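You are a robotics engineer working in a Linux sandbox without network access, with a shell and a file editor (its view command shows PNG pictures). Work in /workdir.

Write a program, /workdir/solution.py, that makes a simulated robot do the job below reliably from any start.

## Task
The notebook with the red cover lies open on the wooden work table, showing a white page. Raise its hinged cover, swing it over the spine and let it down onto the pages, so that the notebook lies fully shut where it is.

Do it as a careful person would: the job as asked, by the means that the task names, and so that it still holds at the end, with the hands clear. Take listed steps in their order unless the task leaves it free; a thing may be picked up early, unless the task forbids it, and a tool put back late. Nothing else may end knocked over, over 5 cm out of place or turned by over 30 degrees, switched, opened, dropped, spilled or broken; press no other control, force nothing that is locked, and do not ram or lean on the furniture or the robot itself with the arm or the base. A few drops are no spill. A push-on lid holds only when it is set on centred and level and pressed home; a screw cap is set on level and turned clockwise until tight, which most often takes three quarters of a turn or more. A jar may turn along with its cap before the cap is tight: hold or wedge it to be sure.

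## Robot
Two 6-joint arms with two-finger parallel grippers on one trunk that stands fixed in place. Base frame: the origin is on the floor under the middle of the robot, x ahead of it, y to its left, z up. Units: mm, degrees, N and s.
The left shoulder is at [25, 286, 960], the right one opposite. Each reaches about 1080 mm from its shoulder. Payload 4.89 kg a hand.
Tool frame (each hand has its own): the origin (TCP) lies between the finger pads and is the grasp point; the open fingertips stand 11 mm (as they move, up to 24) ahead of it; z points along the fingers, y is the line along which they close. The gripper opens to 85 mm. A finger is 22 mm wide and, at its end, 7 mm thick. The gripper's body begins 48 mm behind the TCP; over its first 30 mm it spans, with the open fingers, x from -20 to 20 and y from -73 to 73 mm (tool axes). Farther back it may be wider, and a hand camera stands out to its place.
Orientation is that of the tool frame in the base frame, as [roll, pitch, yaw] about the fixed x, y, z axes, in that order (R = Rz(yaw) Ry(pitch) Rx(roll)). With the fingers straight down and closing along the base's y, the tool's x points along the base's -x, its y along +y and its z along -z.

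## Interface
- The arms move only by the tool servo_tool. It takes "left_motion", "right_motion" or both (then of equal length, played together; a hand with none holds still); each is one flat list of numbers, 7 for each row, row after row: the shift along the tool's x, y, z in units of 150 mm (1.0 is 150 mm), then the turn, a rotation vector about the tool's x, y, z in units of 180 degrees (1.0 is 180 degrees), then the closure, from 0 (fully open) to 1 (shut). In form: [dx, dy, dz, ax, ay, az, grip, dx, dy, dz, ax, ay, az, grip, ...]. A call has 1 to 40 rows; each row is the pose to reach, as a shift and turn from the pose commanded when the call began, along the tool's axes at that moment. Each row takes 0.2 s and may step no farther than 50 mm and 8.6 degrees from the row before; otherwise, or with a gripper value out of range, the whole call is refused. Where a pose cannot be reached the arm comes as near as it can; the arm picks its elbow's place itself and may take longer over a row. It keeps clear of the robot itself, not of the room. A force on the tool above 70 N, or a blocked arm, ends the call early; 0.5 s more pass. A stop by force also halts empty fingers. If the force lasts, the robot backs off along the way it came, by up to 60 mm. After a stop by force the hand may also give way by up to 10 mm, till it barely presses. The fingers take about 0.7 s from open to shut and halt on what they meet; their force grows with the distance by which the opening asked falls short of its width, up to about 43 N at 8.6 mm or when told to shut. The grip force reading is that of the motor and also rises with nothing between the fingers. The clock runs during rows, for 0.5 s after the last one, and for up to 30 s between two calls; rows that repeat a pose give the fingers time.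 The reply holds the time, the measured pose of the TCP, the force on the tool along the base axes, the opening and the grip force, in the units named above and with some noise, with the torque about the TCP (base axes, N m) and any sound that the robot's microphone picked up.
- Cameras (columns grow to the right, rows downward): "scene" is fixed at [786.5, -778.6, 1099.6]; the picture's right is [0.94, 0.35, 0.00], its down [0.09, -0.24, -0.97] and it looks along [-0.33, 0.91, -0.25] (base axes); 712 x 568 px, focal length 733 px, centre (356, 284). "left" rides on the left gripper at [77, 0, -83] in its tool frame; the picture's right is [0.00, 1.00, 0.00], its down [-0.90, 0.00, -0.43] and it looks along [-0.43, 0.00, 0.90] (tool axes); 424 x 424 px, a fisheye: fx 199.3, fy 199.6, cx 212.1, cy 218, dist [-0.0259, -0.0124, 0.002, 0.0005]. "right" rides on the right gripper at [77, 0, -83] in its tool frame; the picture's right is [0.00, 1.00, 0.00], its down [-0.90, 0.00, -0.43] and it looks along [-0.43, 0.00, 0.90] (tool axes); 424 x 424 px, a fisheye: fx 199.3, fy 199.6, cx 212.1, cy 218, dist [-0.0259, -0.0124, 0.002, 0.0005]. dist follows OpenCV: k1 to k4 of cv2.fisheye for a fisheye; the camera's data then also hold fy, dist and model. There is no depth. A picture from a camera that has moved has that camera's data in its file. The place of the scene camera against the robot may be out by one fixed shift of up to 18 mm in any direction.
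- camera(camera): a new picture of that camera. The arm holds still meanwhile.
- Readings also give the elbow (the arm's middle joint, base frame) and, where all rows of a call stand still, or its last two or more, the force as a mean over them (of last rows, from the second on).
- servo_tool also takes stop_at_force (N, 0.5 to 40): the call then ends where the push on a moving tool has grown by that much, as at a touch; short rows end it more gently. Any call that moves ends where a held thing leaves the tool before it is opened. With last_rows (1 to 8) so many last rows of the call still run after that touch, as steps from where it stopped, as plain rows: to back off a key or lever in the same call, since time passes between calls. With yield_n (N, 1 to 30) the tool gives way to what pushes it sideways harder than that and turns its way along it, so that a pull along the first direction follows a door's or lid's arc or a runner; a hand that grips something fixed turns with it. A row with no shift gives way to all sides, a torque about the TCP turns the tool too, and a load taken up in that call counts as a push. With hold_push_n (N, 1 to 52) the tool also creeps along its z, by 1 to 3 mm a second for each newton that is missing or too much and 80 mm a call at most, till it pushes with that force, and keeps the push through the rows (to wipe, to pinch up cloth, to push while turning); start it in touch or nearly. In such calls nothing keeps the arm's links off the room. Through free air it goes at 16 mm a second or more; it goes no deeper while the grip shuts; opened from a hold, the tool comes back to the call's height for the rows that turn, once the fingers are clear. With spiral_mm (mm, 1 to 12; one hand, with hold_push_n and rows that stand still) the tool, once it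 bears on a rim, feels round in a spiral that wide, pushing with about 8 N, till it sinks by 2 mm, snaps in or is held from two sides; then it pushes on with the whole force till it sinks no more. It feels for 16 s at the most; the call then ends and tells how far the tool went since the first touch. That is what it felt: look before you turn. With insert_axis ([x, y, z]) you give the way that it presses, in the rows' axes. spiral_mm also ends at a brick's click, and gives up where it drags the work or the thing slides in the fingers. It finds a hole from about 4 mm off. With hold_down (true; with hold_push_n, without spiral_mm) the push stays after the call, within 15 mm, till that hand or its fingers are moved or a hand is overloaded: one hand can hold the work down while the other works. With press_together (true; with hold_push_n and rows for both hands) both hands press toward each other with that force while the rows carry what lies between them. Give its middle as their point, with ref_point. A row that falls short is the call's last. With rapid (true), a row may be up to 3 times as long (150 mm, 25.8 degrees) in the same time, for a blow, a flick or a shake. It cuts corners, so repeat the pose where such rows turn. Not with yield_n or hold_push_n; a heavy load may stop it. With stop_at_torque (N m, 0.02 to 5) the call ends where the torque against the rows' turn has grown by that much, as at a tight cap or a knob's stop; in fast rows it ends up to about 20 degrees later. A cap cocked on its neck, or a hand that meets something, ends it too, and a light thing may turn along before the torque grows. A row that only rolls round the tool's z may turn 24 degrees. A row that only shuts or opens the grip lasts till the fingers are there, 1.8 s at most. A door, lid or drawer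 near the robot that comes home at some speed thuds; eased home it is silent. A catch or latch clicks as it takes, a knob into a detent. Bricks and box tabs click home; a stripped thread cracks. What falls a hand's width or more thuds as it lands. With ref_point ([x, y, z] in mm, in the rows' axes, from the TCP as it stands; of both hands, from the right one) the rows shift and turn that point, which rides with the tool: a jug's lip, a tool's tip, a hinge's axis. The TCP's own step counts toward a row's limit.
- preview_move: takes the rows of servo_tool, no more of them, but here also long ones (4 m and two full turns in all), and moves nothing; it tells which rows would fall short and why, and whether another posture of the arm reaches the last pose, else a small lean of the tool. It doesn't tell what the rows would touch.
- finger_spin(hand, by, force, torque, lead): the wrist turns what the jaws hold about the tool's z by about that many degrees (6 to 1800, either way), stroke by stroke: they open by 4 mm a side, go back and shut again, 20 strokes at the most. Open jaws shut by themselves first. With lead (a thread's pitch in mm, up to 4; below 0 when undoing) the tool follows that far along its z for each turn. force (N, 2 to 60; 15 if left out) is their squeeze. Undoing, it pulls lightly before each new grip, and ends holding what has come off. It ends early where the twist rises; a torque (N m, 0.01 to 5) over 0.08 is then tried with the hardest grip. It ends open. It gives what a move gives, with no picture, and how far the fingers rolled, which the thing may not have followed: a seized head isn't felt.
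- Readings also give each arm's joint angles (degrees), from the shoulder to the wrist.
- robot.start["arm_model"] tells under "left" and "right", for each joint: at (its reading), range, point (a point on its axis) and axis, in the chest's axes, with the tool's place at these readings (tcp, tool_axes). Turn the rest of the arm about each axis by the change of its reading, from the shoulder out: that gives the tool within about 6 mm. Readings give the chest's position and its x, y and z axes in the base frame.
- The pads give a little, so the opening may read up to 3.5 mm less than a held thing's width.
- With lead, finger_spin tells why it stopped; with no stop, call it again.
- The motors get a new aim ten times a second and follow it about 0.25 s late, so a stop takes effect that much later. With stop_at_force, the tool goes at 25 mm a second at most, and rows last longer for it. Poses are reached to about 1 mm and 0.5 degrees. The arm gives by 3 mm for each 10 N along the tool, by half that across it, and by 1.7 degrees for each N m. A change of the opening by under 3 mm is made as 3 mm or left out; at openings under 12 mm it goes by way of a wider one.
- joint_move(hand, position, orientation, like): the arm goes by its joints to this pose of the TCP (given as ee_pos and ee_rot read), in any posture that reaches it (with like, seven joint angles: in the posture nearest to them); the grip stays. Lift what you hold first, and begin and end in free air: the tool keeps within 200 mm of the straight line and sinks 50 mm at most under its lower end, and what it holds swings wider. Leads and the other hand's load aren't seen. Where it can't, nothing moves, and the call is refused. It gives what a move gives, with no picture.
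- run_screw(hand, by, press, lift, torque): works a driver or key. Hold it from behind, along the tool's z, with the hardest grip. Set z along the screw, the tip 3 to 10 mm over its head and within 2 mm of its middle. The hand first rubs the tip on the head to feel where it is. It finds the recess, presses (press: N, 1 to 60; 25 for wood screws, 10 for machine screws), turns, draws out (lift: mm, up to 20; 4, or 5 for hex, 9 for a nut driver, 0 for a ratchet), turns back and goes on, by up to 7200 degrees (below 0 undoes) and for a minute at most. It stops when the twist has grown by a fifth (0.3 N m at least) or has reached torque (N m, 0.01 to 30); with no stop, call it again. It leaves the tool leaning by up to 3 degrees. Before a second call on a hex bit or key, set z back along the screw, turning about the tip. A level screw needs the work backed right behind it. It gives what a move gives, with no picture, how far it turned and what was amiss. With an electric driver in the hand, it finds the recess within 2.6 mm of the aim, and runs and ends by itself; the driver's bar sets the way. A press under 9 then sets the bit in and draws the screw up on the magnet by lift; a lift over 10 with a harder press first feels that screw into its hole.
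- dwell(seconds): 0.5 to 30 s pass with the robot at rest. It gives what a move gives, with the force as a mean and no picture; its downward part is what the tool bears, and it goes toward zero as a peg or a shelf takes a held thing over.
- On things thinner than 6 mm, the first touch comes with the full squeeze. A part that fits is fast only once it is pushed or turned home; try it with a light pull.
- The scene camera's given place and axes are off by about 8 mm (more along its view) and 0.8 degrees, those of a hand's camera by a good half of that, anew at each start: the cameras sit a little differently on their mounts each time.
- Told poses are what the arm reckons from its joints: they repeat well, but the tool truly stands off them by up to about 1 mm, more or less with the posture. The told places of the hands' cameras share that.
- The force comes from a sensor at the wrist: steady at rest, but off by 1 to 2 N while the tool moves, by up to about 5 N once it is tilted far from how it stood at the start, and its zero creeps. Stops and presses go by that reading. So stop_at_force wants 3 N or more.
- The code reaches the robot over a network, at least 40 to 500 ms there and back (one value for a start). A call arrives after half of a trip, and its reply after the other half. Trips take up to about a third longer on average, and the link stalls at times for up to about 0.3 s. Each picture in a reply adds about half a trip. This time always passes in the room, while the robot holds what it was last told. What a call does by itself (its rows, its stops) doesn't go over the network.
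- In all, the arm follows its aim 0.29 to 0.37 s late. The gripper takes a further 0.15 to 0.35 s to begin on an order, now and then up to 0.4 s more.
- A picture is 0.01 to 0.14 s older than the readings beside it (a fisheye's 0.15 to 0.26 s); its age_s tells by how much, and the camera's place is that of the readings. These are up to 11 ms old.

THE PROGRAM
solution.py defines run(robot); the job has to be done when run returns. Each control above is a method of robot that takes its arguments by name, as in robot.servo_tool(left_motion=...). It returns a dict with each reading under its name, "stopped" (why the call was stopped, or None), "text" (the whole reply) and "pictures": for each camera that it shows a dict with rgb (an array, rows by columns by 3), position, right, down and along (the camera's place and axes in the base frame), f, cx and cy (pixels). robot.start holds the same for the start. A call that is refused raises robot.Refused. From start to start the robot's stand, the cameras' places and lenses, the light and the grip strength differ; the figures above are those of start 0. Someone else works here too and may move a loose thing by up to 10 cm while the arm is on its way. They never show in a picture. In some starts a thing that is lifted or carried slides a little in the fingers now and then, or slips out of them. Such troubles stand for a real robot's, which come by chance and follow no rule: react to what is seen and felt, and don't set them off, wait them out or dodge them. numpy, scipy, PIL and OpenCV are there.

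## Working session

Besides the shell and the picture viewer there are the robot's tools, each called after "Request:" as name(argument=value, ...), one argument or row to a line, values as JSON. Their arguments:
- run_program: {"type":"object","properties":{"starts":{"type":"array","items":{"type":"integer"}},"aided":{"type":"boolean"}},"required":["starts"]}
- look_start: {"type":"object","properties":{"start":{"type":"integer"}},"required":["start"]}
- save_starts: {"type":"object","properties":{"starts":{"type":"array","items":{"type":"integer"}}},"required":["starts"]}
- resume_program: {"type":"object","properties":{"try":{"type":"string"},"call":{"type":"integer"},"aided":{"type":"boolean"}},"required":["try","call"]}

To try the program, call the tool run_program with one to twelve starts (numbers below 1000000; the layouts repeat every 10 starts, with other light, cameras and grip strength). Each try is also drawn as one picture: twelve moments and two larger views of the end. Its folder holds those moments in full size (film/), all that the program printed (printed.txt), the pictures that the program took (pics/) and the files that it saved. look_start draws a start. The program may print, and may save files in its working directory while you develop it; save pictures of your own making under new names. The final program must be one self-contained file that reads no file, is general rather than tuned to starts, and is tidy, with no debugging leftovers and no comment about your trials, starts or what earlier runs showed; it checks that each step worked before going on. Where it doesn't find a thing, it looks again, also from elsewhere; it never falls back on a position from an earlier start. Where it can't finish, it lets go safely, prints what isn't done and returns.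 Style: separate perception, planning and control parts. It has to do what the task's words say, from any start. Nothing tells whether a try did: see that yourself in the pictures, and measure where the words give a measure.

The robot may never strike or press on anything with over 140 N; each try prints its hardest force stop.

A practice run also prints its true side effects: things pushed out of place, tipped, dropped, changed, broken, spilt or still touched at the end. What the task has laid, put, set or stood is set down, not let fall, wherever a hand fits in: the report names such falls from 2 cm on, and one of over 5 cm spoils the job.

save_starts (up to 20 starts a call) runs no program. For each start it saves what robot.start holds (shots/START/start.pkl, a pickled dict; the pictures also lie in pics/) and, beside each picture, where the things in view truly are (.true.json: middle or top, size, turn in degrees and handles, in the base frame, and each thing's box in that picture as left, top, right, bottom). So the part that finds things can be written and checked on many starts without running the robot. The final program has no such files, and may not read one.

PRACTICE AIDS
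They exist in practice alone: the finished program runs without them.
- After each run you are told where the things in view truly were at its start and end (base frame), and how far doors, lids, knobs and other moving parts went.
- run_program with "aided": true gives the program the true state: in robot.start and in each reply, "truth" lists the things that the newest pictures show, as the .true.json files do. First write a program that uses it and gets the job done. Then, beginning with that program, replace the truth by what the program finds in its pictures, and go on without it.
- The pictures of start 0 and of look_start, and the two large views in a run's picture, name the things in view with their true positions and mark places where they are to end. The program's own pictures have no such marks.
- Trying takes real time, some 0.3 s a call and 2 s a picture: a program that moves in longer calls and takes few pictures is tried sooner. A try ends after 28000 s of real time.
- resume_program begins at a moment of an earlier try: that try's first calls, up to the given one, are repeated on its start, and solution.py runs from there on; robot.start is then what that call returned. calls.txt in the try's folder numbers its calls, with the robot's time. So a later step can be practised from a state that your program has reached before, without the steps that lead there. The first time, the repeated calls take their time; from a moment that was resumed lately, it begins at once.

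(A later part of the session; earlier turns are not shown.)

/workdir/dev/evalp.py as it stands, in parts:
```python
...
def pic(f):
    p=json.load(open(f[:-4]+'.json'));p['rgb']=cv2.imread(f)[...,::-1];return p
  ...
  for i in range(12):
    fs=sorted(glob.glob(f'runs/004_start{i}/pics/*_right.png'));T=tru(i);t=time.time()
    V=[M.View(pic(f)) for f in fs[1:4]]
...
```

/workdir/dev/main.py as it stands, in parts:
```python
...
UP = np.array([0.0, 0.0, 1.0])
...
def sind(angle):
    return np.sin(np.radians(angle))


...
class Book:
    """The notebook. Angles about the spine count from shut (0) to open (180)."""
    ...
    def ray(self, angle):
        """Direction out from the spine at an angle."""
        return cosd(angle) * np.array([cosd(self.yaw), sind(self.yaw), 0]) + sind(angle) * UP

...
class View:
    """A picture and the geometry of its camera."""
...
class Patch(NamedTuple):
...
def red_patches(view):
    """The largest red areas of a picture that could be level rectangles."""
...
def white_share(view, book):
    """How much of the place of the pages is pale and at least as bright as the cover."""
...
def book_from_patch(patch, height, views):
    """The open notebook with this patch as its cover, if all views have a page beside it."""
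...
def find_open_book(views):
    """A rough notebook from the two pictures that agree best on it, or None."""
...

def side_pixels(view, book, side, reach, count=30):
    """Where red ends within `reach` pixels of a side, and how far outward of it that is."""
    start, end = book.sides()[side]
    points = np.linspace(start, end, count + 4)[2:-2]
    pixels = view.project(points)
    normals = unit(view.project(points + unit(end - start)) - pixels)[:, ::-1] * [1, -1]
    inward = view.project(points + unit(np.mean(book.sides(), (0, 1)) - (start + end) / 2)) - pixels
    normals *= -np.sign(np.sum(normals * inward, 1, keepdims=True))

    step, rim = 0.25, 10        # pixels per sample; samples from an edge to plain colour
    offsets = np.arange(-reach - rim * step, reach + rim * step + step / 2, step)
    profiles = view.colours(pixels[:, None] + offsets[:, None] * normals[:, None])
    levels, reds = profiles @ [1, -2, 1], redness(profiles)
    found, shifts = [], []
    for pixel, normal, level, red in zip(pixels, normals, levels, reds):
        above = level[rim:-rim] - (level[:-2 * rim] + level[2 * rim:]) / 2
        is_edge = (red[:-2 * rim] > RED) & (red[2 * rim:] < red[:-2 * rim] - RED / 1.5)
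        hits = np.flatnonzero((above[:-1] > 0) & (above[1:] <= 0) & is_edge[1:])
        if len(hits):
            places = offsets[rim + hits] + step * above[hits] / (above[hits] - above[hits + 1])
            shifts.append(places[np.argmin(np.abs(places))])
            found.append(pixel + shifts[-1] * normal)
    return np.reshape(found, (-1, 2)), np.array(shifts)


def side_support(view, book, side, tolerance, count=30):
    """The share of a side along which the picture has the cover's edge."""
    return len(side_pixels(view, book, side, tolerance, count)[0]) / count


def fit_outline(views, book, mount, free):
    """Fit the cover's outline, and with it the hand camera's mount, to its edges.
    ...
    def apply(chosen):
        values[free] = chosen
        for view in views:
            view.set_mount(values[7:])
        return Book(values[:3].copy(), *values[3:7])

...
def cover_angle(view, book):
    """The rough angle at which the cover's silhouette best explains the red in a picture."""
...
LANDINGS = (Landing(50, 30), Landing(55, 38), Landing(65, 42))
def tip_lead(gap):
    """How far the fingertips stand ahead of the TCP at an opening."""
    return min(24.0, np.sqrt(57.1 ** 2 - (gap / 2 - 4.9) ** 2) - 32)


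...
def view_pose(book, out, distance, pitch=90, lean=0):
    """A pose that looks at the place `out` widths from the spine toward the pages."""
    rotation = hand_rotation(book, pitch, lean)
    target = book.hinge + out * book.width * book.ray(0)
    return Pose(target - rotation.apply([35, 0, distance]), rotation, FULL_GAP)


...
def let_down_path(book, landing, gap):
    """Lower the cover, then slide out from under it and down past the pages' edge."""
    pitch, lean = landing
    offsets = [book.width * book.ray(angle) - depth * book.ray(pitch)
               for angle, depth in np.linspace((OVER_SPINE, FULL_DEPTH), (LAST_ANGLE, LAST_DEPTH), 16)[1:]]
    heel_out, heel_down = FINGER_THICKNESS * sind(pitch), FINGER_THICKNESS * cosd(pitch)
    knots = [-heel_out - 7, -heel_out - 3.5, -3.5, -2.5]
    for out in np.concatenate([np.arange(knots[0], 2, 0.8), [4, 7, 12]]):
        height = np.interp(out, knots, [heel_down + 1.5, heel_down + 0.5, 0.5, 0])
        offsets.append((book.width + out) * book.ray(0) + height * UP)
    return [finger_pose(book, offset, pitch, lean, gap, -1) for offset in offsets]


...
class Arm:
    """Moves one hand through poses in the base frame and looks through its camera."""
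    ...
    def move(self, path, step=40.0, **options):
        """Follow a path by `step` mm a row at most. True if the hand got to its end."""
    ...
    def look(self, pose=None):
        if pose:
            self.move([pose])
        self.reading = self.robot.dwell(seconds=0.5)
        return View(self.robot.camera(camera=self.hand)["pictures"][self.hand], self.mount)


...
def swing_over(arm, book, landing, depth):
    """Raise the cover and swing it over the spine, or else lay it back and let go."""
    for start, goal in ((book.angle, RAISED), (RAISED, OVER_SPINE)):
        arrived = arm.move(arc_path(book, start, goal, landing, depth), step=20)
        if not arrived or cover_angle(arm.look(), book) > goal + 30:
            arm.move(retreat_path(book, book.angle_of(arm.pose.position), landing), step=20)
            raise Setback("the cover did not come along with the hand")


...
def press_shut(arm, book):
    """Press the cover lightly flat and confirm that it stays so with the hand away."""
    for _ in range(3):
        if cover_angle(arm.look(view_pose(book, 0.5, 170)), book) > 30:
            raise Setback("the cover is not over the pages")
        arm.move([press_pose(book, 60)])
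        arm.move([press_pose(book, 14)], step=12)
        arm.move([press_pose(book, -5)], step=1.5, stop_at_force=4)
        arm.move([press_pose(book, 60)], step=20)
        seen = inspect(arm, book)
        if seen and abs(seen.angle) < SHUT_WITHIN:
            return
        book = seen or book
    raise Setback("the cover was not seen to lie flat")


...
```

View /workdir/runs/012_start1/film.png

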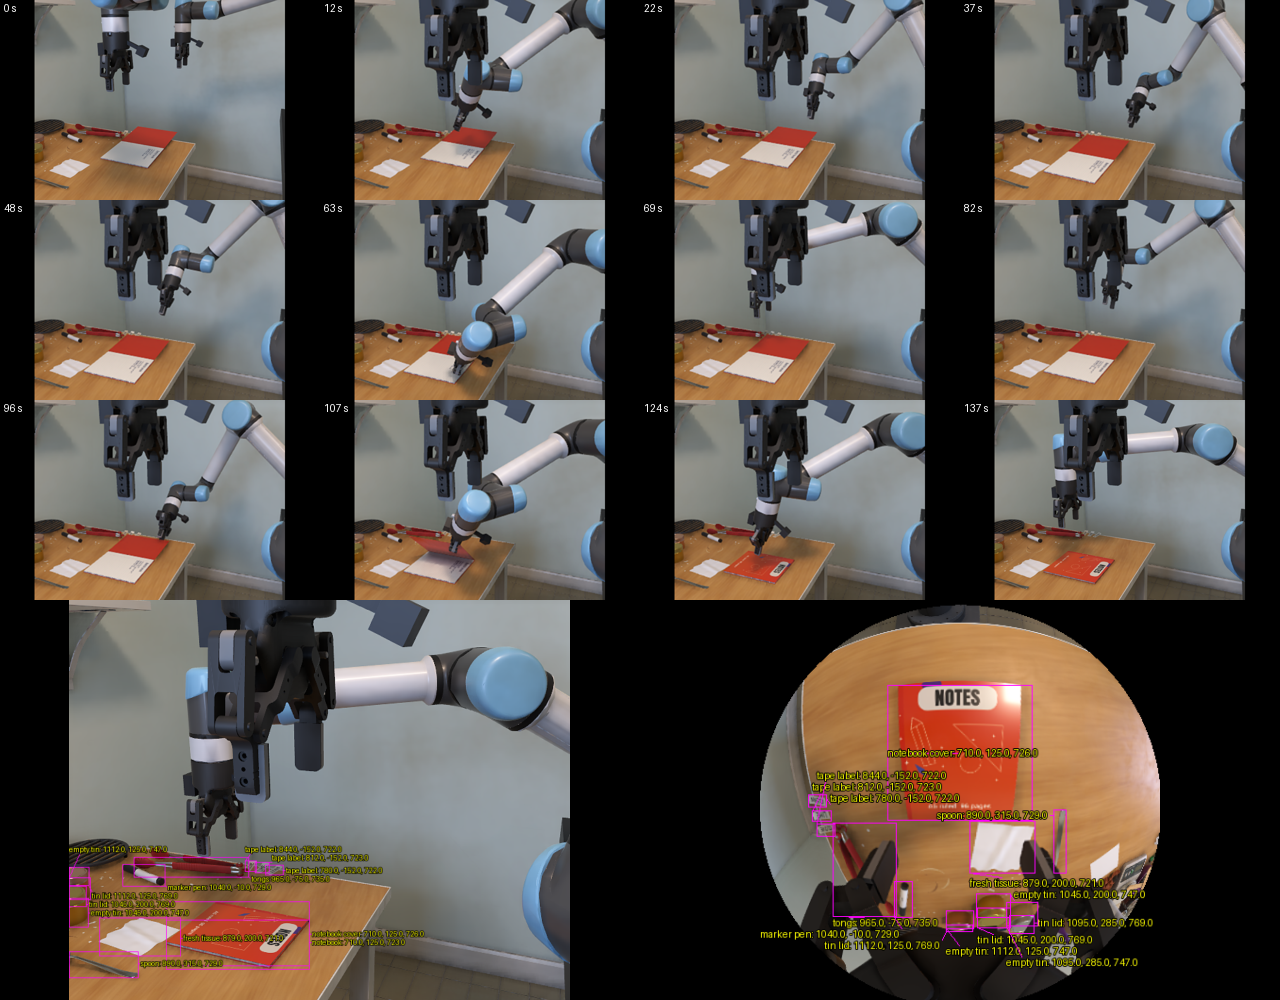

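```bash
cd /workdir && python3 - <<'EOF'
s=open('dev/main.py').read()
def rep(a,b):
    global s
    assert s.count(a)==1,(s.count(a),a)
    s=s.replace(a,b)
rep('''        if not arrived or cover_angle(arm.look(), book) > goal + 30:''','''        if not arrived or abs(cover_angle(arm.look(), book) - goal) > 30:''')
rep('''def side_pixels(view''','''def find_shut_book(view, book):
    """The measured notebook where a picture has a cover of its size and no page, or None."""
    depth = view.position[2] - book.hinge[2]
    for patch in red_patches(view):
        same_size = np.allclose(np.sort(patch.size) * depth, np.sort([book.width, book.length]), rtol=0.2)
        if same_size and not book_from_patch(patch, book.hinge[2], [view]):
            shut = replace(book, yaw=book.yaw + (patch.yaw - book.yaw + 45) % 90 - 45, angle=0.0)
            return replace(shut, hinge=view.position + depth * patch.middle - shut.ray(0) * book.width / 2)
    return None


def side_pixels(view''')
rep('''        if cover_angle(arm.look(view_pose(book, 0.5, 170)), book) > 30:
''','''        view = arm.look(view_pose(book, 0.5, 170))
        book = find_shut_book(view, book) or book
        if cover_angle(view, book) > 30:
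''')
rep('''        book = seen or book
''','')
open('dev/main.py','w').write(s)
EOF
cat > dev/evalshut.py <<'EOF'
import sys;sys.path.insert(0,'dev')
from evalp import *
for d in sorted(glob.glob('runs/008_*')+glob.glob('runs/006_*')+sys.argv[1:]):
    fs=sorted(glob.glob(d+'/pics/*_right.png'))
    if len(fs)!=11: print(d,len(fs));continue
    V=[M.View(pic(f)) for f in fs[1:5]]
    b,m=M.fit_outline(V,M.find_open_book(V),np.zeros(6),M.ALL)
    W=[M.View(pic(f),m) for f in fs[5:]]
    s=M.find_shut_book(W[3],b)
    p=M.red_patches(W[3])[0];dp=W[3].position[2]-b.hinge[2];mid=W[3].position+dp*p.middle
    sh=[]
    for q in range(4):
        k=M.Book(mid,p.yaw+90*q,*np.roll(p.size*dp,q),180.);k=M.replace(k,hinge=mid+k.ray(0)*k.width/2);sh.append(M.white_share(W[3],k))
    f=M.fit_outline(W[4:],s or M.replace(b,angle=0),m,M.PLACE_AND_ANGLE)
    sup=np.array([[M.side_support(v,b,k,1.5) for k in range(4)] for v in V])
    sup2=f and np.array([[M.side_support(v,f[0],k,1.5) for k in range(4)] for v in W[4:]])
    print(d[5:],s and (s.hinge-b.hinge,round(s.yaw-b.yaw,1)),'white %.2f'%max(sh),'ang',f and round(f[0].angle,2),'sup %.2f %.2f'%(sup.mean(0).min(),sup.mean(1).min()),f and 'shut %.2f %.2f'%(sup2.mean(0).min(),sup2.mean(1).min()),'hover',[round(M.side_support(W[0],b,k,5),2) for k in (2,3)])
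EOF
python3 dev/evalshut.py
cat > dev/exp_let.py <<'EOF'

def run(robot):
    arm=Arm(robot,'right');landing=LANDINGS[0];arm.gap=landing.gap
    book=Book(np.array([711.4,-13.4+1,725.5]),89.91,164.8,205.5,177.4)
    gap=arm.opening
    path=[p._replace(gap=arm.gap) for p in let_down_path(book,landing,gap)]
    for part in np.split(np.arange(len(path)),CUTS):
        p=path[part[-1]]
        arm.move([path[k] for k in part],step=20);r=arm.reading
        tr={x['name']:x for x in r.get('truth') or []};c=tr.get('notebook cover');n=tr.get('notebook')
        q=arm.pose
        corner=q.position+q.rotation.apply([11,0,tip_lead(gap)])-gap/2*book.ray(140)
        print(part[-1],np.round(corner[1:]-[-12.5+165,725.4],1),np.round(q.position-p.position,1),c and (c['now'],float(round(165*sind(c['now']),1))),n and n['centre'],r.get('heard'))
        if r.get('heard'):print([l for l in r['text'].splitlines() if 'thud' in l])
EOF
(cat dev/main.py dev/exp_let.py; echo "CUTS=[24]") > solution.py
```

```text
006_start12 (array([-1. ,  0.1,  0. ]), np.float64(-0.2)) white 0.01 ang 0.05 sup 1.00 1.00 shut 0.90 0.93 hover [1.0, 0.97]
006_start13 (array([-0.7,  0.1,  0. ]), np.float64(-0.2)) white 0.01 ang 0.08 sup 1.00 1.00 shut 0.93 0.95 hover [1.0, 1.0]
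006_start14 (array([-1.6,  0.4,  0. ]), np.float64(-0.3)) white 0.01 ang 0.34 sup 1.00 1.00 shut 0.93 0.96 hover [1.0, 1.0]
006_start2 (array([-1. , -0.6,  0. ]), np.float64(-0.1)) white 0.01 ang 0.24 sup 1.00 1.00 shut 1.00 1.00 hover [1.0, 0.63]
006_start6 (array([-1.4, -0.8,  0. ]), np.float64(-0.1)) white 0.26 ang -0.05 sup 1.00 1.00 shut 0.98 0.99 hover [1.0, 0.63]
006_start7 (array([-0.6, -0. ,  0. ]), np.float64(0.0)) white 0.01 ang 0.19 sup 1.00 1.00 shut 0.90 0.92 hover [1.0, 1.0]
008_start20 (array([-0.8, -0.7,  0. ]), np.float64(0.0)) white 0.02 ang 0.26 sup 1.00 1.00 shut 0.90 0.93 hover [1.0, 1.0]
008_start21 (array([-1.2,  0.4,  0. ]), np.float64(-0.1)) white 0.01 ang 0.25 sup 1.00 1.00 shut 0.93 0.95 hover [1.0, 0.87]
008_start22 (array([-1. , -0.1,  0. ]), np.float64(-0.3)) white 0.02 ang 0.38 sup 1.00 1.00 shut 0.92 0.94 hover [1.0, 0.87]
008_start23 (array([-0.6, -0.2,  0. ]), np.float64(-0.0)) white 0.02 ang 0.21 sup 1.00 1.00 shut 0.95 0.97 hover [1.0, 0.63]
008_start24 (array([-0.7,  0.6,  0. ]), np.float64(-0.0)) white 0.01 ang 0.22 sup 1.00 1.00 shut 0.92 0.94 hover [1.0, 1.0]
008_start25 (array([-0.6,  0. ,  0. ]), np.float64(-0.1)) white 0.01 ang 0.14 sup 1.00 1.00 shut 0.92 0.93 hover [1.0, 0.93]
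008_start26 (array([-1.4, -0.6,  0. ]), np.float64(0.1)) white 0.03 ang 0.28 sup 1.00 1.00 shut 0.93 0.97 hover [1.0, 0.87]
008_start27 (array([-1. , -0.3,  0. ]), np.float64(0.0)) white 0.02 ang 0.21 sup 1.00 1.00 shut 0.92 0.94 hover [1.0, 1.0]
008_start28 (array([-0.5, -0.1,  0. ]), np.float64(-0.0)) white 0.02 ang 0.33 sup 1.00 1.00 shut 0.97 0.98 hover [1.0, 0.87]
008_start29 (array([-1.2,  0.3,  0. ]), np.float64(-0.1)) white 0.03 ang 0.31 sup 1.00 1.00 shut 0.95 0.97 hover [1.0, 0.9]
008_start30 (array([-1.1, -0.8,  0. ]), np.float64(-0.1)) white 0.01 ang 0.3 sup 1.00 1.00 shut 0.93 0.95 hover [1.0, 1.0]
008_start31 (array([-1.5, -0.2,  0. ]), np.float64(-0.0)) white 0.01 ang 0.22 sup 1.00 1.00 shut 0.95 0.96 hover [1.0, 0.93]
```

Request:
resume_program(
  try="008_start22",
  call=25,
  aided=true,
)

```text
start 22: the program ran to its end; ended at 51 s after 2 calls; force stops 0; side effects: none; picture: runs/013_start22/film.png
truly, at the start (base frame, mm): notebook cover middle [710.0, -95.0, 729.0], turned to 178.0 degrees (shut 0.0, open 178.0); notebook middle [710.0, 70.0, 723.0], turned 90.0 degrees; fresh tissue middle [879.0, 250.0, 721.0], its own corners [[831.0, 305.0, 721.0], [820.0, 206.0, 720.0], [923.0, 195.0, 720.0], [932.0, 294.0, 720.0]], 100% lying open
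truly, at the end (base frame, mm): notebook cover middle [710.0, 70.0, 726.0], turned to -0.0 degrees (shut 0.0, open 178.0); notebook middle [710.0, 70.0, 723.0], turned 90.0 degrees; fresh tissue middle [879.0, 250.0, 721.0], its own corners [[831.0, 305.0, 721.0], [820.0, 206.0, 720.0], [923.0, 195.0, 720.0], [932.0, 294.0, 720.0]], 100% lying open; tape label middle [780.0, -102.0, 722.0], turned -99.0 degrees; tape label middle [812.0, -102.0, 723.0], turned -86.0 degrees; tape label middle [844.0, -102.0, 722.0], turned -79.0 degrees; spoon middle [890.0, 365.0, 729.0], turned 6.0 degrees; tongs middle [965.0, -25.0, 735.0], turned 4.0 degrees; empty tin middle [1045.0, 250.0, 747.0], turned -50.0 degrees; tin lid middle [1045.0, 250.0, 769.0], turned -50.0 degrees; marker pen middle [1040.0, 40.0, 729.0], turned -15.0 degrees
truly, parts that move: notebook cover turns from 0 (shut) to 178 (open) degrees: 178 at the start, -0 to 178 on the way, -0 at the end
23 [-6.2  2.8] [ 0.4 -0.2  0.1] (3.8, 10.9) [710.0, 70.0, 723.0] None
35 [12.  -0.1] [-0.4  0.  -0.2] (-0.0, -0.0) [710.0, 70.0, 723.0] thud
['heard: thud']
```

```bash
cd /workdir && python3 - <<'EOF'
s=open('dev/main.py').read()
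def rep(a,b):
    global s
    assert s.count(a)==1,(s.count(a),a)
    s=s.replace(a,b)
rep('''    knots = [-heel_out - 7, -heel_out - 3.5, -3.5, -2.5]
    for out in np.concatenate([np.arange(knots[0], 2, 0.8), [4, 7, 12]]):
        height = np.interp(out, knots, [heel_down + 1.5, heel_down + 0.5, 0.5, 0])
        offsets.append((book.width + out) * book.ray(0) + height * UP)
''','''    outs, heights = [-heel_out - 6, -heel_out - 2.5, -2], [heel_down + 1, heel_down - 0.5, -1.3]
    offsets += [(book.width + out) * book.ray(0) + np.interp(out, outs, heights) * UP
                for out in [*np.arange(outs[0], 2, 0.7), 4, 7]]
''')
open('dev/main.py','w').write(s)
EOF
sed -i 's/-13.4+1,/-13.4,/' dev/exp_let.py; (cat dev/main.py dev/exp_let.py; echo "CUTS=[24]") > solution.py
```

```text
(no output)
```

Request:
resume_program(
  try="008_start22",
  call=25,
  aided=true,
)

```text
start 22: the program ran to its end; ended at 51 s after 2 calls; force stops 0; side effects: none; picture: runs/014_start22/film.png
truly, at the start (base frame, mm): notebook cover middle [710.0, -95.0, 729.0], turned to 178.0 degrees (shut 0.0, open 178.0); notebook middle [710.0, 70.0, 723.0], turned 90.0 degrees; fresh tissue middle [879.0, 250.0, 721.0], its own corners [[831.0, 305.0, 721.0], [820.0, 206.0, 720.0], [923.0, 195.0, 720.0], [932.0, 294.0, 720.0]], 100% lying open
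truly, at the end (base frame, mm): notebook cover middle [710.0, 70.0, 726.0], turned to -0.0 degrees (shut 0.0, open 178.0); notebook middle [710.0, 70.0, 723.0], turned 90.0 degrees; fresh tissue middle [879.0, 250.0, 721.0], its own corners [[831.0, 305.0, 721.0], [820.0, 206.0, 720.0], [923.0, 195.0, 720.0], [932.0, 294.0, 720.0]], 100% lying open; tape label middle [780.0, -102.0, 722.0], turned -99.0 degrees; tape label middle [812.0, -102.0, 723.0], turned -86.0 degrees; tape label middle [844.0, -102.0, 722.0], turned -79.0 degrees; spoon middle [890.0, 365.0, 729.0], turned 6.0 degrees; tongs middle [965.0, -25.0, 735.0], turned 4.0 degrees; empty tin middle [1045.0, 250.0, 747.0], turned -50.0 degrees; tin lid middle [1045.0, 250.0, 769.0], turned -50.0 degrees; marker pen middle [1040.0, 40.0, 729.0], turned -15.0 degrees
truly, parts that move: notebook cover turns from 0 (shut) to 178 (open) degrees: 178 at the start, -0 to 178 on the way, -0 at the end
23 [-7.1  2.4] [ 0.4 -0.4  0.2] (4.3, 12.4) [710.0, 70.0, 723.0] None
36 [ 6.  -1.5] [ 0.1  0.  -0.3] (-0.0, -0.0) [710.0, 70.0, 723.0] thud
['heard: thud']
```

```bash
cd /workdir && cat >> dev/exp_let.py <<'EOF'
        r=robot.dwell(seconds=1);print('   after dwell',[x['now'] for x in r['truth'] if x['name']=='notebook cover'],r.get('heard'))
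EOF
(cat dev/main.py dev/exp_let.py; echo "CUTS=[28,30]") > solution.py
```

```text
(no output)
```

Request:
resume_program(
  try="008_start22",
  call=25,
  aided=true,
)

```text
start 22: the program ran to its end; ended at 58 s after 6 calls; force stops 0; side effects: none; picture: runs/015_start22/film.png
truly, at the start (base frame, mm): notebook cover middle [710.0, -95.0, 729.0], turned to 178.0 degrees (shut 0.0, open 178.0); notebook middle [710.0, 70.0, 723.0], turned 90.0 degrees; fresh tissue middle [879.0, 250.0, 721.0], its own corners [[831.0, 305.0, 721.0], [820.0, 206.0, 720.0], [923.0, 195.0, 720.0], [932.0, 294.0, 720.0]], 100% lying open
truly, at the end (base frame, mm): notebook cover middle [710.0, 70.0, 726.0], turned to -0.0 degrees (shut 0.0, open 178.0); notebook middle [710.0, 70.0, 723.0], turned 90.0 degrees; fresh tissue middle [879.0, 250.0, 721.0], its own corners [[831.0, 305.0, 721.0], [820.0, 206.0, 720.0], [923.0, 195.0, 720.0], [932.0, 294.0, 720.0]], 100% lying open; tape label middle [780.0, -102.0, 722.0], turned -99.0 degrees; tape label middle [812.0, -102.0, 723.0], turned -86.0 degrees; tape label middle [844.0, -102.0, 722.0], turned -79.0 degrees; spoon middle [890.0, 365.0, 729.0], turned 6.0 degrees; tongs middle [965.0, -25.0, 735.0], turned 4.0 degrees; empty tin middle [1045.0, 250.0, 747.0], turned -50.0 degrees; tin lid middle [1045.0, 250.0, 769.0], turned -50.0 degrees; marker pen middle [1040.0, 40.0, 729.0], turned -15.0 degrees
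truly, parts that move: notebook cover turns from 0 (shut) to 178 (open) degrees: 178 at the start, -0 to 178 on the way, -0 at the end
27 [-4.2 -0.4] [ 0.3 -0.2 -0.1] (3.9, 11.2) [710.0, 70.0, 723.0] None
   after dwell [3.9] None
29 [-2.3 -0.8] [-0.2  0.3  0.4] (3.0, 8.6) [710.0, 70.0, 723.0] None
   after dwell [2.1] None
36 [ 5.4 -1.6] [ 0.3 -0.6 -0.4] (-0.0, -0.0) [710.0, 70.0, 723.0] thud
['heard: thud']
   after dwell [-0.0] None
```

```bash
cd /workdir && python3 - <<'EOF'
s=open('dev/main.py').read()
a='''for out in [*np.arange(outs[0], 2, 0.7), 4, 7]]'''
assert a in s
open('dev/main.py','w').write(s.replace(a,'''for out in np.arange(outs[0], 8, 2.0)]'''))
EOF
(cat dev/main.py dev/exp_let.py; echo "CUTS=[]") > solution.py
```

```text
(no output)
```

Request:
resume_program(
  try="008_start22",
  call=25,
  aided=true,
)

```text
start 22: the program ran to its end; ended at 50 s after 2 calls; force stops 0; side effects: none; picture: runs/016_start22/film.png
truly, at the start (base frame, mm): notebook cover middle [710.0, -95.0, 729.0], turned to 178.0 degrees (shut 0.0, open 178.0); notebook middle [710.0, 70.0, 723.0], turned 90.0 degrees; fresh tissue middle [879.0, 250.0, 721.0], its own corners [[831.0, 305.0, 721.0], [820.0, 206.0, 720.0], [923.0, 195.0, 720.0], [932.0, 294.0, 720.0]], 100% lying open
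truly, at the end (base frame, mm): notebook cover middle [710.0, 70.0, 726.0], turned to -0.0 degrees (shut 0.0, open 178.0); notebook middle [710.0, 70.0, 723.0], turned 90.0 degrees; fresh tissue middle [879.0, 250.0, 721.0], its own corners [[831.0, 305.0, 721.0], [820.0, 206.0, 720.0], [923.0, 195.0, 720.0], [932.0, 294.0, 720.0]], 100% lying open; tape label middle [780.0, -102.0, 722.0], turned -99.0 degrees; tape label middle [812.0, -102.0, 723.0], turned -86.0 degrees; tape label middle [844.0, -102.0, 722.0], turned -79.0 degrees; spoon middle [890.0, 365.0, 729.0], turned 6.0 degrees; tongs middle [965.0, -25.0, 735.0], turned 4.0 degrees; empty tin middle [1045.0, 250.0, 747.0], turned -50.0 degrees; tin lid middle [1045.0, 250.0, 769.0], turned -50.0 degrees; marker pen middle [1040.0, 40.0, 729.0], turned -15.0 degrees
truly, parts that move: notebook cover turns from 0 (shut) to 178 (open) degrees: 178 at the start, -0 to 178 on the way, -0 at the end
24 [ 5.5 -1.6] [ 0.7 -0.1 -0.4] (-0.0, -0.0) [710.0, 70.0, 723.0] thud
['heard: thud']
   after dwell [-0.0] None
```

```bash
cd /workdir && (cat dev/main.py dev/exp_let.py; echo "CUTS=[20,21]") > solution.py
```

```text
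(no output)
```

Request:
resume_program(
  try="008_start22",
  call=25,
  aided=true,
)

```text
start 22: the program ran to its end; ended at 55 s after 6 calls; force stops 0; side effects: none; picture: runs/017_start22/film.png
truly, at the start (base frame, mm): notebook cover middle [710.0, -95.0, 729.0], turned to 178.0 degrees (shut 0.0, open 178.0); notebook middle [710.0, 70.0, 723.0], turned 90.0 degrees; fresh tissue middle [879.0, 250.0, 721.0], its own corners [[831.0, 305.0, 721.0], [820.0, 206.0, 720.0], [923.0, 195.0, 720.0], [932.0, 294.0, 720.0]], 100% lying open
truly, at the end (base frame, mm): notebook cover middle [710.0, 70.0, 726.0], turned to -0.0 degrees (shut 0.0, open 178.0); notebook middle [710.0, 70.0, 723.0], turned 90.0 degrees; fresh tissue middle [879.0, 250.0, 721.0], its own corners [[831.0, 305.0, 721.0], [820.0, 206.0, 720.0], [923.0, 195.0, 720.0], [932.0, 294.0, 720.0]], 100% lying open; tape label middle [780.0, -102.0, 722.0], turned -99.0 degrees; tape label middle [812.0, -102.0, 723.0], turned -86.0 degrees; tape label middle [844.0, -102.0, 722.0], turned -79.0 degrees; spoon middle [890.0, 365.0, 729.0], turned 6.0 degrees; tongs middle [965.0, -25.0, 735.0], turned 4.0 degrees; empty tin middle [1045.0, 250.0, 747.0], turned -50.0 degrees; tin lid middle [1045.0, 250.0, 769.0], turned -50.0 degrees; marker pen middle [1040.0, 40.0, 729.0], turned -15.0 degrees
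truly, parts that move: notebook cover turns from 0 (shut) to 178 (open) degrees: 178 at the start, -0 to 178 on the way, -0 at the end
19 [-4.7  0.3] [ 0.8 -0.3  0.3] (3.9, 11.2) [710.0, 70.0, 723.0] None
   after dwell [3.9] None
20 [-1.8 -1.5] [-0.7  0.6 -0.3] (2.0, 5.8) [710.0, 70.0, 723.0] None
   after dwell [1.9] None
24 [ 4.6 -1.4] [ 0.5 -1.  -0.2] (-0.0, -0.0) [710.0, 70.0, 723.0] thud
['heard: thud']
   after dwell [-0.0] None
```

```bash
cd /workdir && python3 - <<'EOF'
s=open('dev/exp_let.py').read()
s=s.replace("""        r=robot.dwell(seconds=1);print('   after dwell',[x['now'] for x in r['truth'] if x['name']=='notebook cover'],r.get('heard'))
""","""        r=robot.dwell(seconds=1);print('   after dwell',[x['now'] for x in r['truth'] if x['name']=='notebook cover'],r.get('heard'),r['right_wrist_force'],r['right_gripper_width'],r['right_gripper_force'])
        robot.camera(camera='right')
""").replace("    gap=arm.opening\n","    gap=arm.opening;print(robot.start['right_wrist_force'],gap)\n")
open('dev/exp_let.py','w').write(s)
EOF
(cat dev/main.py dev/exp_let.py; echo "CUTS=[20,21]") > solution.py
```

```text
(no output)
```

Request:
resume_program(
  try="008_start22",
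  call=25,
  aided=true,
)

```text
start 22: the program ran to its end; ended at 56 s after 9 calls; force stops 0; side effects: none; picture: runs/018_start22/film.png
truly, at the start (base frame, mm): notebook cover middle [710.0, -95.0, 729.0], turned to 178.0 degrees (shut 0.0, open 178.0); notebook middle [710.0, 70.0, 723.0], turned 90.0 degrees; fresh tissue middle [879.0, 250.0, 721.0], its own corners [[831.0, 305.0, 721.0], [820.0, 206.0, 720.0], [923.0, 195.0, 720.0], [932.0, 294.0, 720.0]], 100% lying open
truly, at the end (base frame, mm): notebook cover middle [710.0, 70.0, 726.0], turned to -0.0 degrees (shut 0.0, open 178.0); notebook middle [710.0, 70.0, 723.0], turned 90.0 degrees; fresh tissue middle [879.0, 250.0, 721.0], its own corners [[831.0, 305.0, 721.0], [820.0, 206.0, 720.0], [923.0, 195.0, 720.0], [932.0, 294.0, 720.0]], 100% lying open; tape label middle [780.0, -102.0, 722.0], turned -99.0 degrees; tape label middle [812.0, -102.0, 723.0], turned -86.0 degrees; tape label middle [844.0, -102.0, 722.0], turned -79.0 degrees; spoon middle [890.0, 365.0, 729.0], turned 6.0 degrees; tongs middle [965.0, -25.0, 735.0], turned 4.0 degrees; empty tin middle [1045.0, 250.0, 747.0], turned -50.0 degrees; tin lid middle [1045.0, 250.0, 769.0], turned -50.0 degrees; marker pen middle [1040.0, 40.0, 729.0], turned -15.0 degrees
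truly, parts that move: notebook cover turns from 0 (shut) to 178 (open) degrees: 178 at the start, -0 to 178 on the way, -0 at the end
[2.3, -1.0, -1.7] 30.4
19 [-4.7  0.3] [ 0.8 -0.3  0.3] (3.9, 11.2) [710.0, 70.0, 723.0] None
   after dwell [3.9] None [3.4, -1.2, 1.1] 30.4 0.1
20 [-2.2 -1.2] [-0.6  0.2 -0. ] (2.1, 6.0) [710.0, 70.0, 723.0] None
   after dwell [2.1] None [2.3, -1.0, 0.7] 30.4 0.1
24 [ 5.  -1.6] [ 0.5 -0.6 -0.4] (-0.0, -0.0) [710.0, 70.0, 723.0] thud
['heard: thud']
   after dwell [-0.0] None [1.9, -0.8, -1.2] 30.4 0.1
```

```bash
cd /workdir && python3 - <<'EOF'
s=open('dev/main.py').read()
def rep(a,b):
    global s
    assert s.count(a)==1,(s.count(a),a)
    s=s.replace(a,b)
rep('''    outs, heights = [-heel_out - 6, -heel_out - 2.5, -2], [heel_down + 1, heel_down - 0.5, -1.3]
''','''    outs, heights = [-heel_out - 5, -heel_out + 1, -1], [heel_down + 1.5, heel_down - 0.5, -0.5]
''')
rep('''for out in np.arange(outs[0], 8, 2.0)]''','''for out in [*np.arange(outs[0], 2, 0.6), 4, 8]]''')
rep('''    """Lower the cover, then slide out from under it and down past the pages' edge."""''',
'''    """Lower the cover and slide out, sinking to the pages once the fingertip's heel is past them."""''')
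open('dev/main.py','w').write(s)
EOF
(cat dev/main.py dev/exp_let.py; echo "CUTS=[]") > solution.py; python3 -c "
import sys;sys.path.insert(0,'dev');import main as M,numpy as np
b=M.Book(np.array([700,0,725.]),90,165,205,178)
for l in M.LANDINGS: print(len(M.let_down_path(b,l,l.gap)))"
```

```text
38
39
40
```

Request:
resume_program(
  try="008_start22",
  call=25,
  aided=true,
)

```text
start 22: the program ran to its end; ended at 53 s after 3 calls; force stops 0; side effects: none; picture: runs/019_start22/film.png
truly, at the start (base frame, mm): notebook cover middle [710.0, -95.0, 729.0], turned to 178.0 degrees (shut 0.0, open 178.0); notebook middle [710.0, 70.0, 723.0], turned 90.0 degrees; fresh tissue middle [879.0, 250.0, 721.0], its own corners [[831.0, 305.0, 721.0], [820.0, 206.0, 720.0], [923.0, 195.0, 720.0], [932.0, 294.0, 720.0]], 100% lying open
truly, at the end (base frame, mm): notebook cover middle [710.0, 70.0, 727.0], turned to 0.3 degrees (shut 0.0, open 178.0); notebook middle [710.0, 70.0, 723.0], turned 90.0 degrees; fresh tissue middle [879.0, 250.0, 721.0], its own corners [[831.0, 305.0, 721.0], [820.0, 206.0, 720.0], [923.0, 195.0, 720.0], [932.0, 294.0, 720.0]], 100% lying open; tape label middle [780.0, -102.0, 722.0], turned -99.0 degrees; tape label middle [812.0, -102.0, 723.0], turned -86.0 degrees; tape label middle [844.0, -102.0, 722.0], turned -79.0 degrees; spoon middle [890.0, 365.0, 729.0], turned 6.0 degrees; tongs middle [965.0, -25.0, 735.0], turned 4.0 degrees; empty tin middle [1045.0, 250.0, 747.0], turned -50.0 degrees; tin lid middle [1045.0, 250.0, 769.0], turned -50.0 degrees; marker pen middle [1040.0, 40.0, 729.0], turned -15.0 degrees
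truly, parts that move: notebook cover turns from 0 (shut) to 178 (open) degrees: 178 at the start, 0.3 to 178 on the way, 0.3 at the end
[2.3, -1.0, -1.7] 30.4
37 [ 6.4 -1.1] [ 0.4 -0.6 -0.7] (0.3, 0.9) [710.0, 70.0, 723.0] None
   after dwell [0.3] None [2.5, -1.4, -2.0] 30.4 0.2
```

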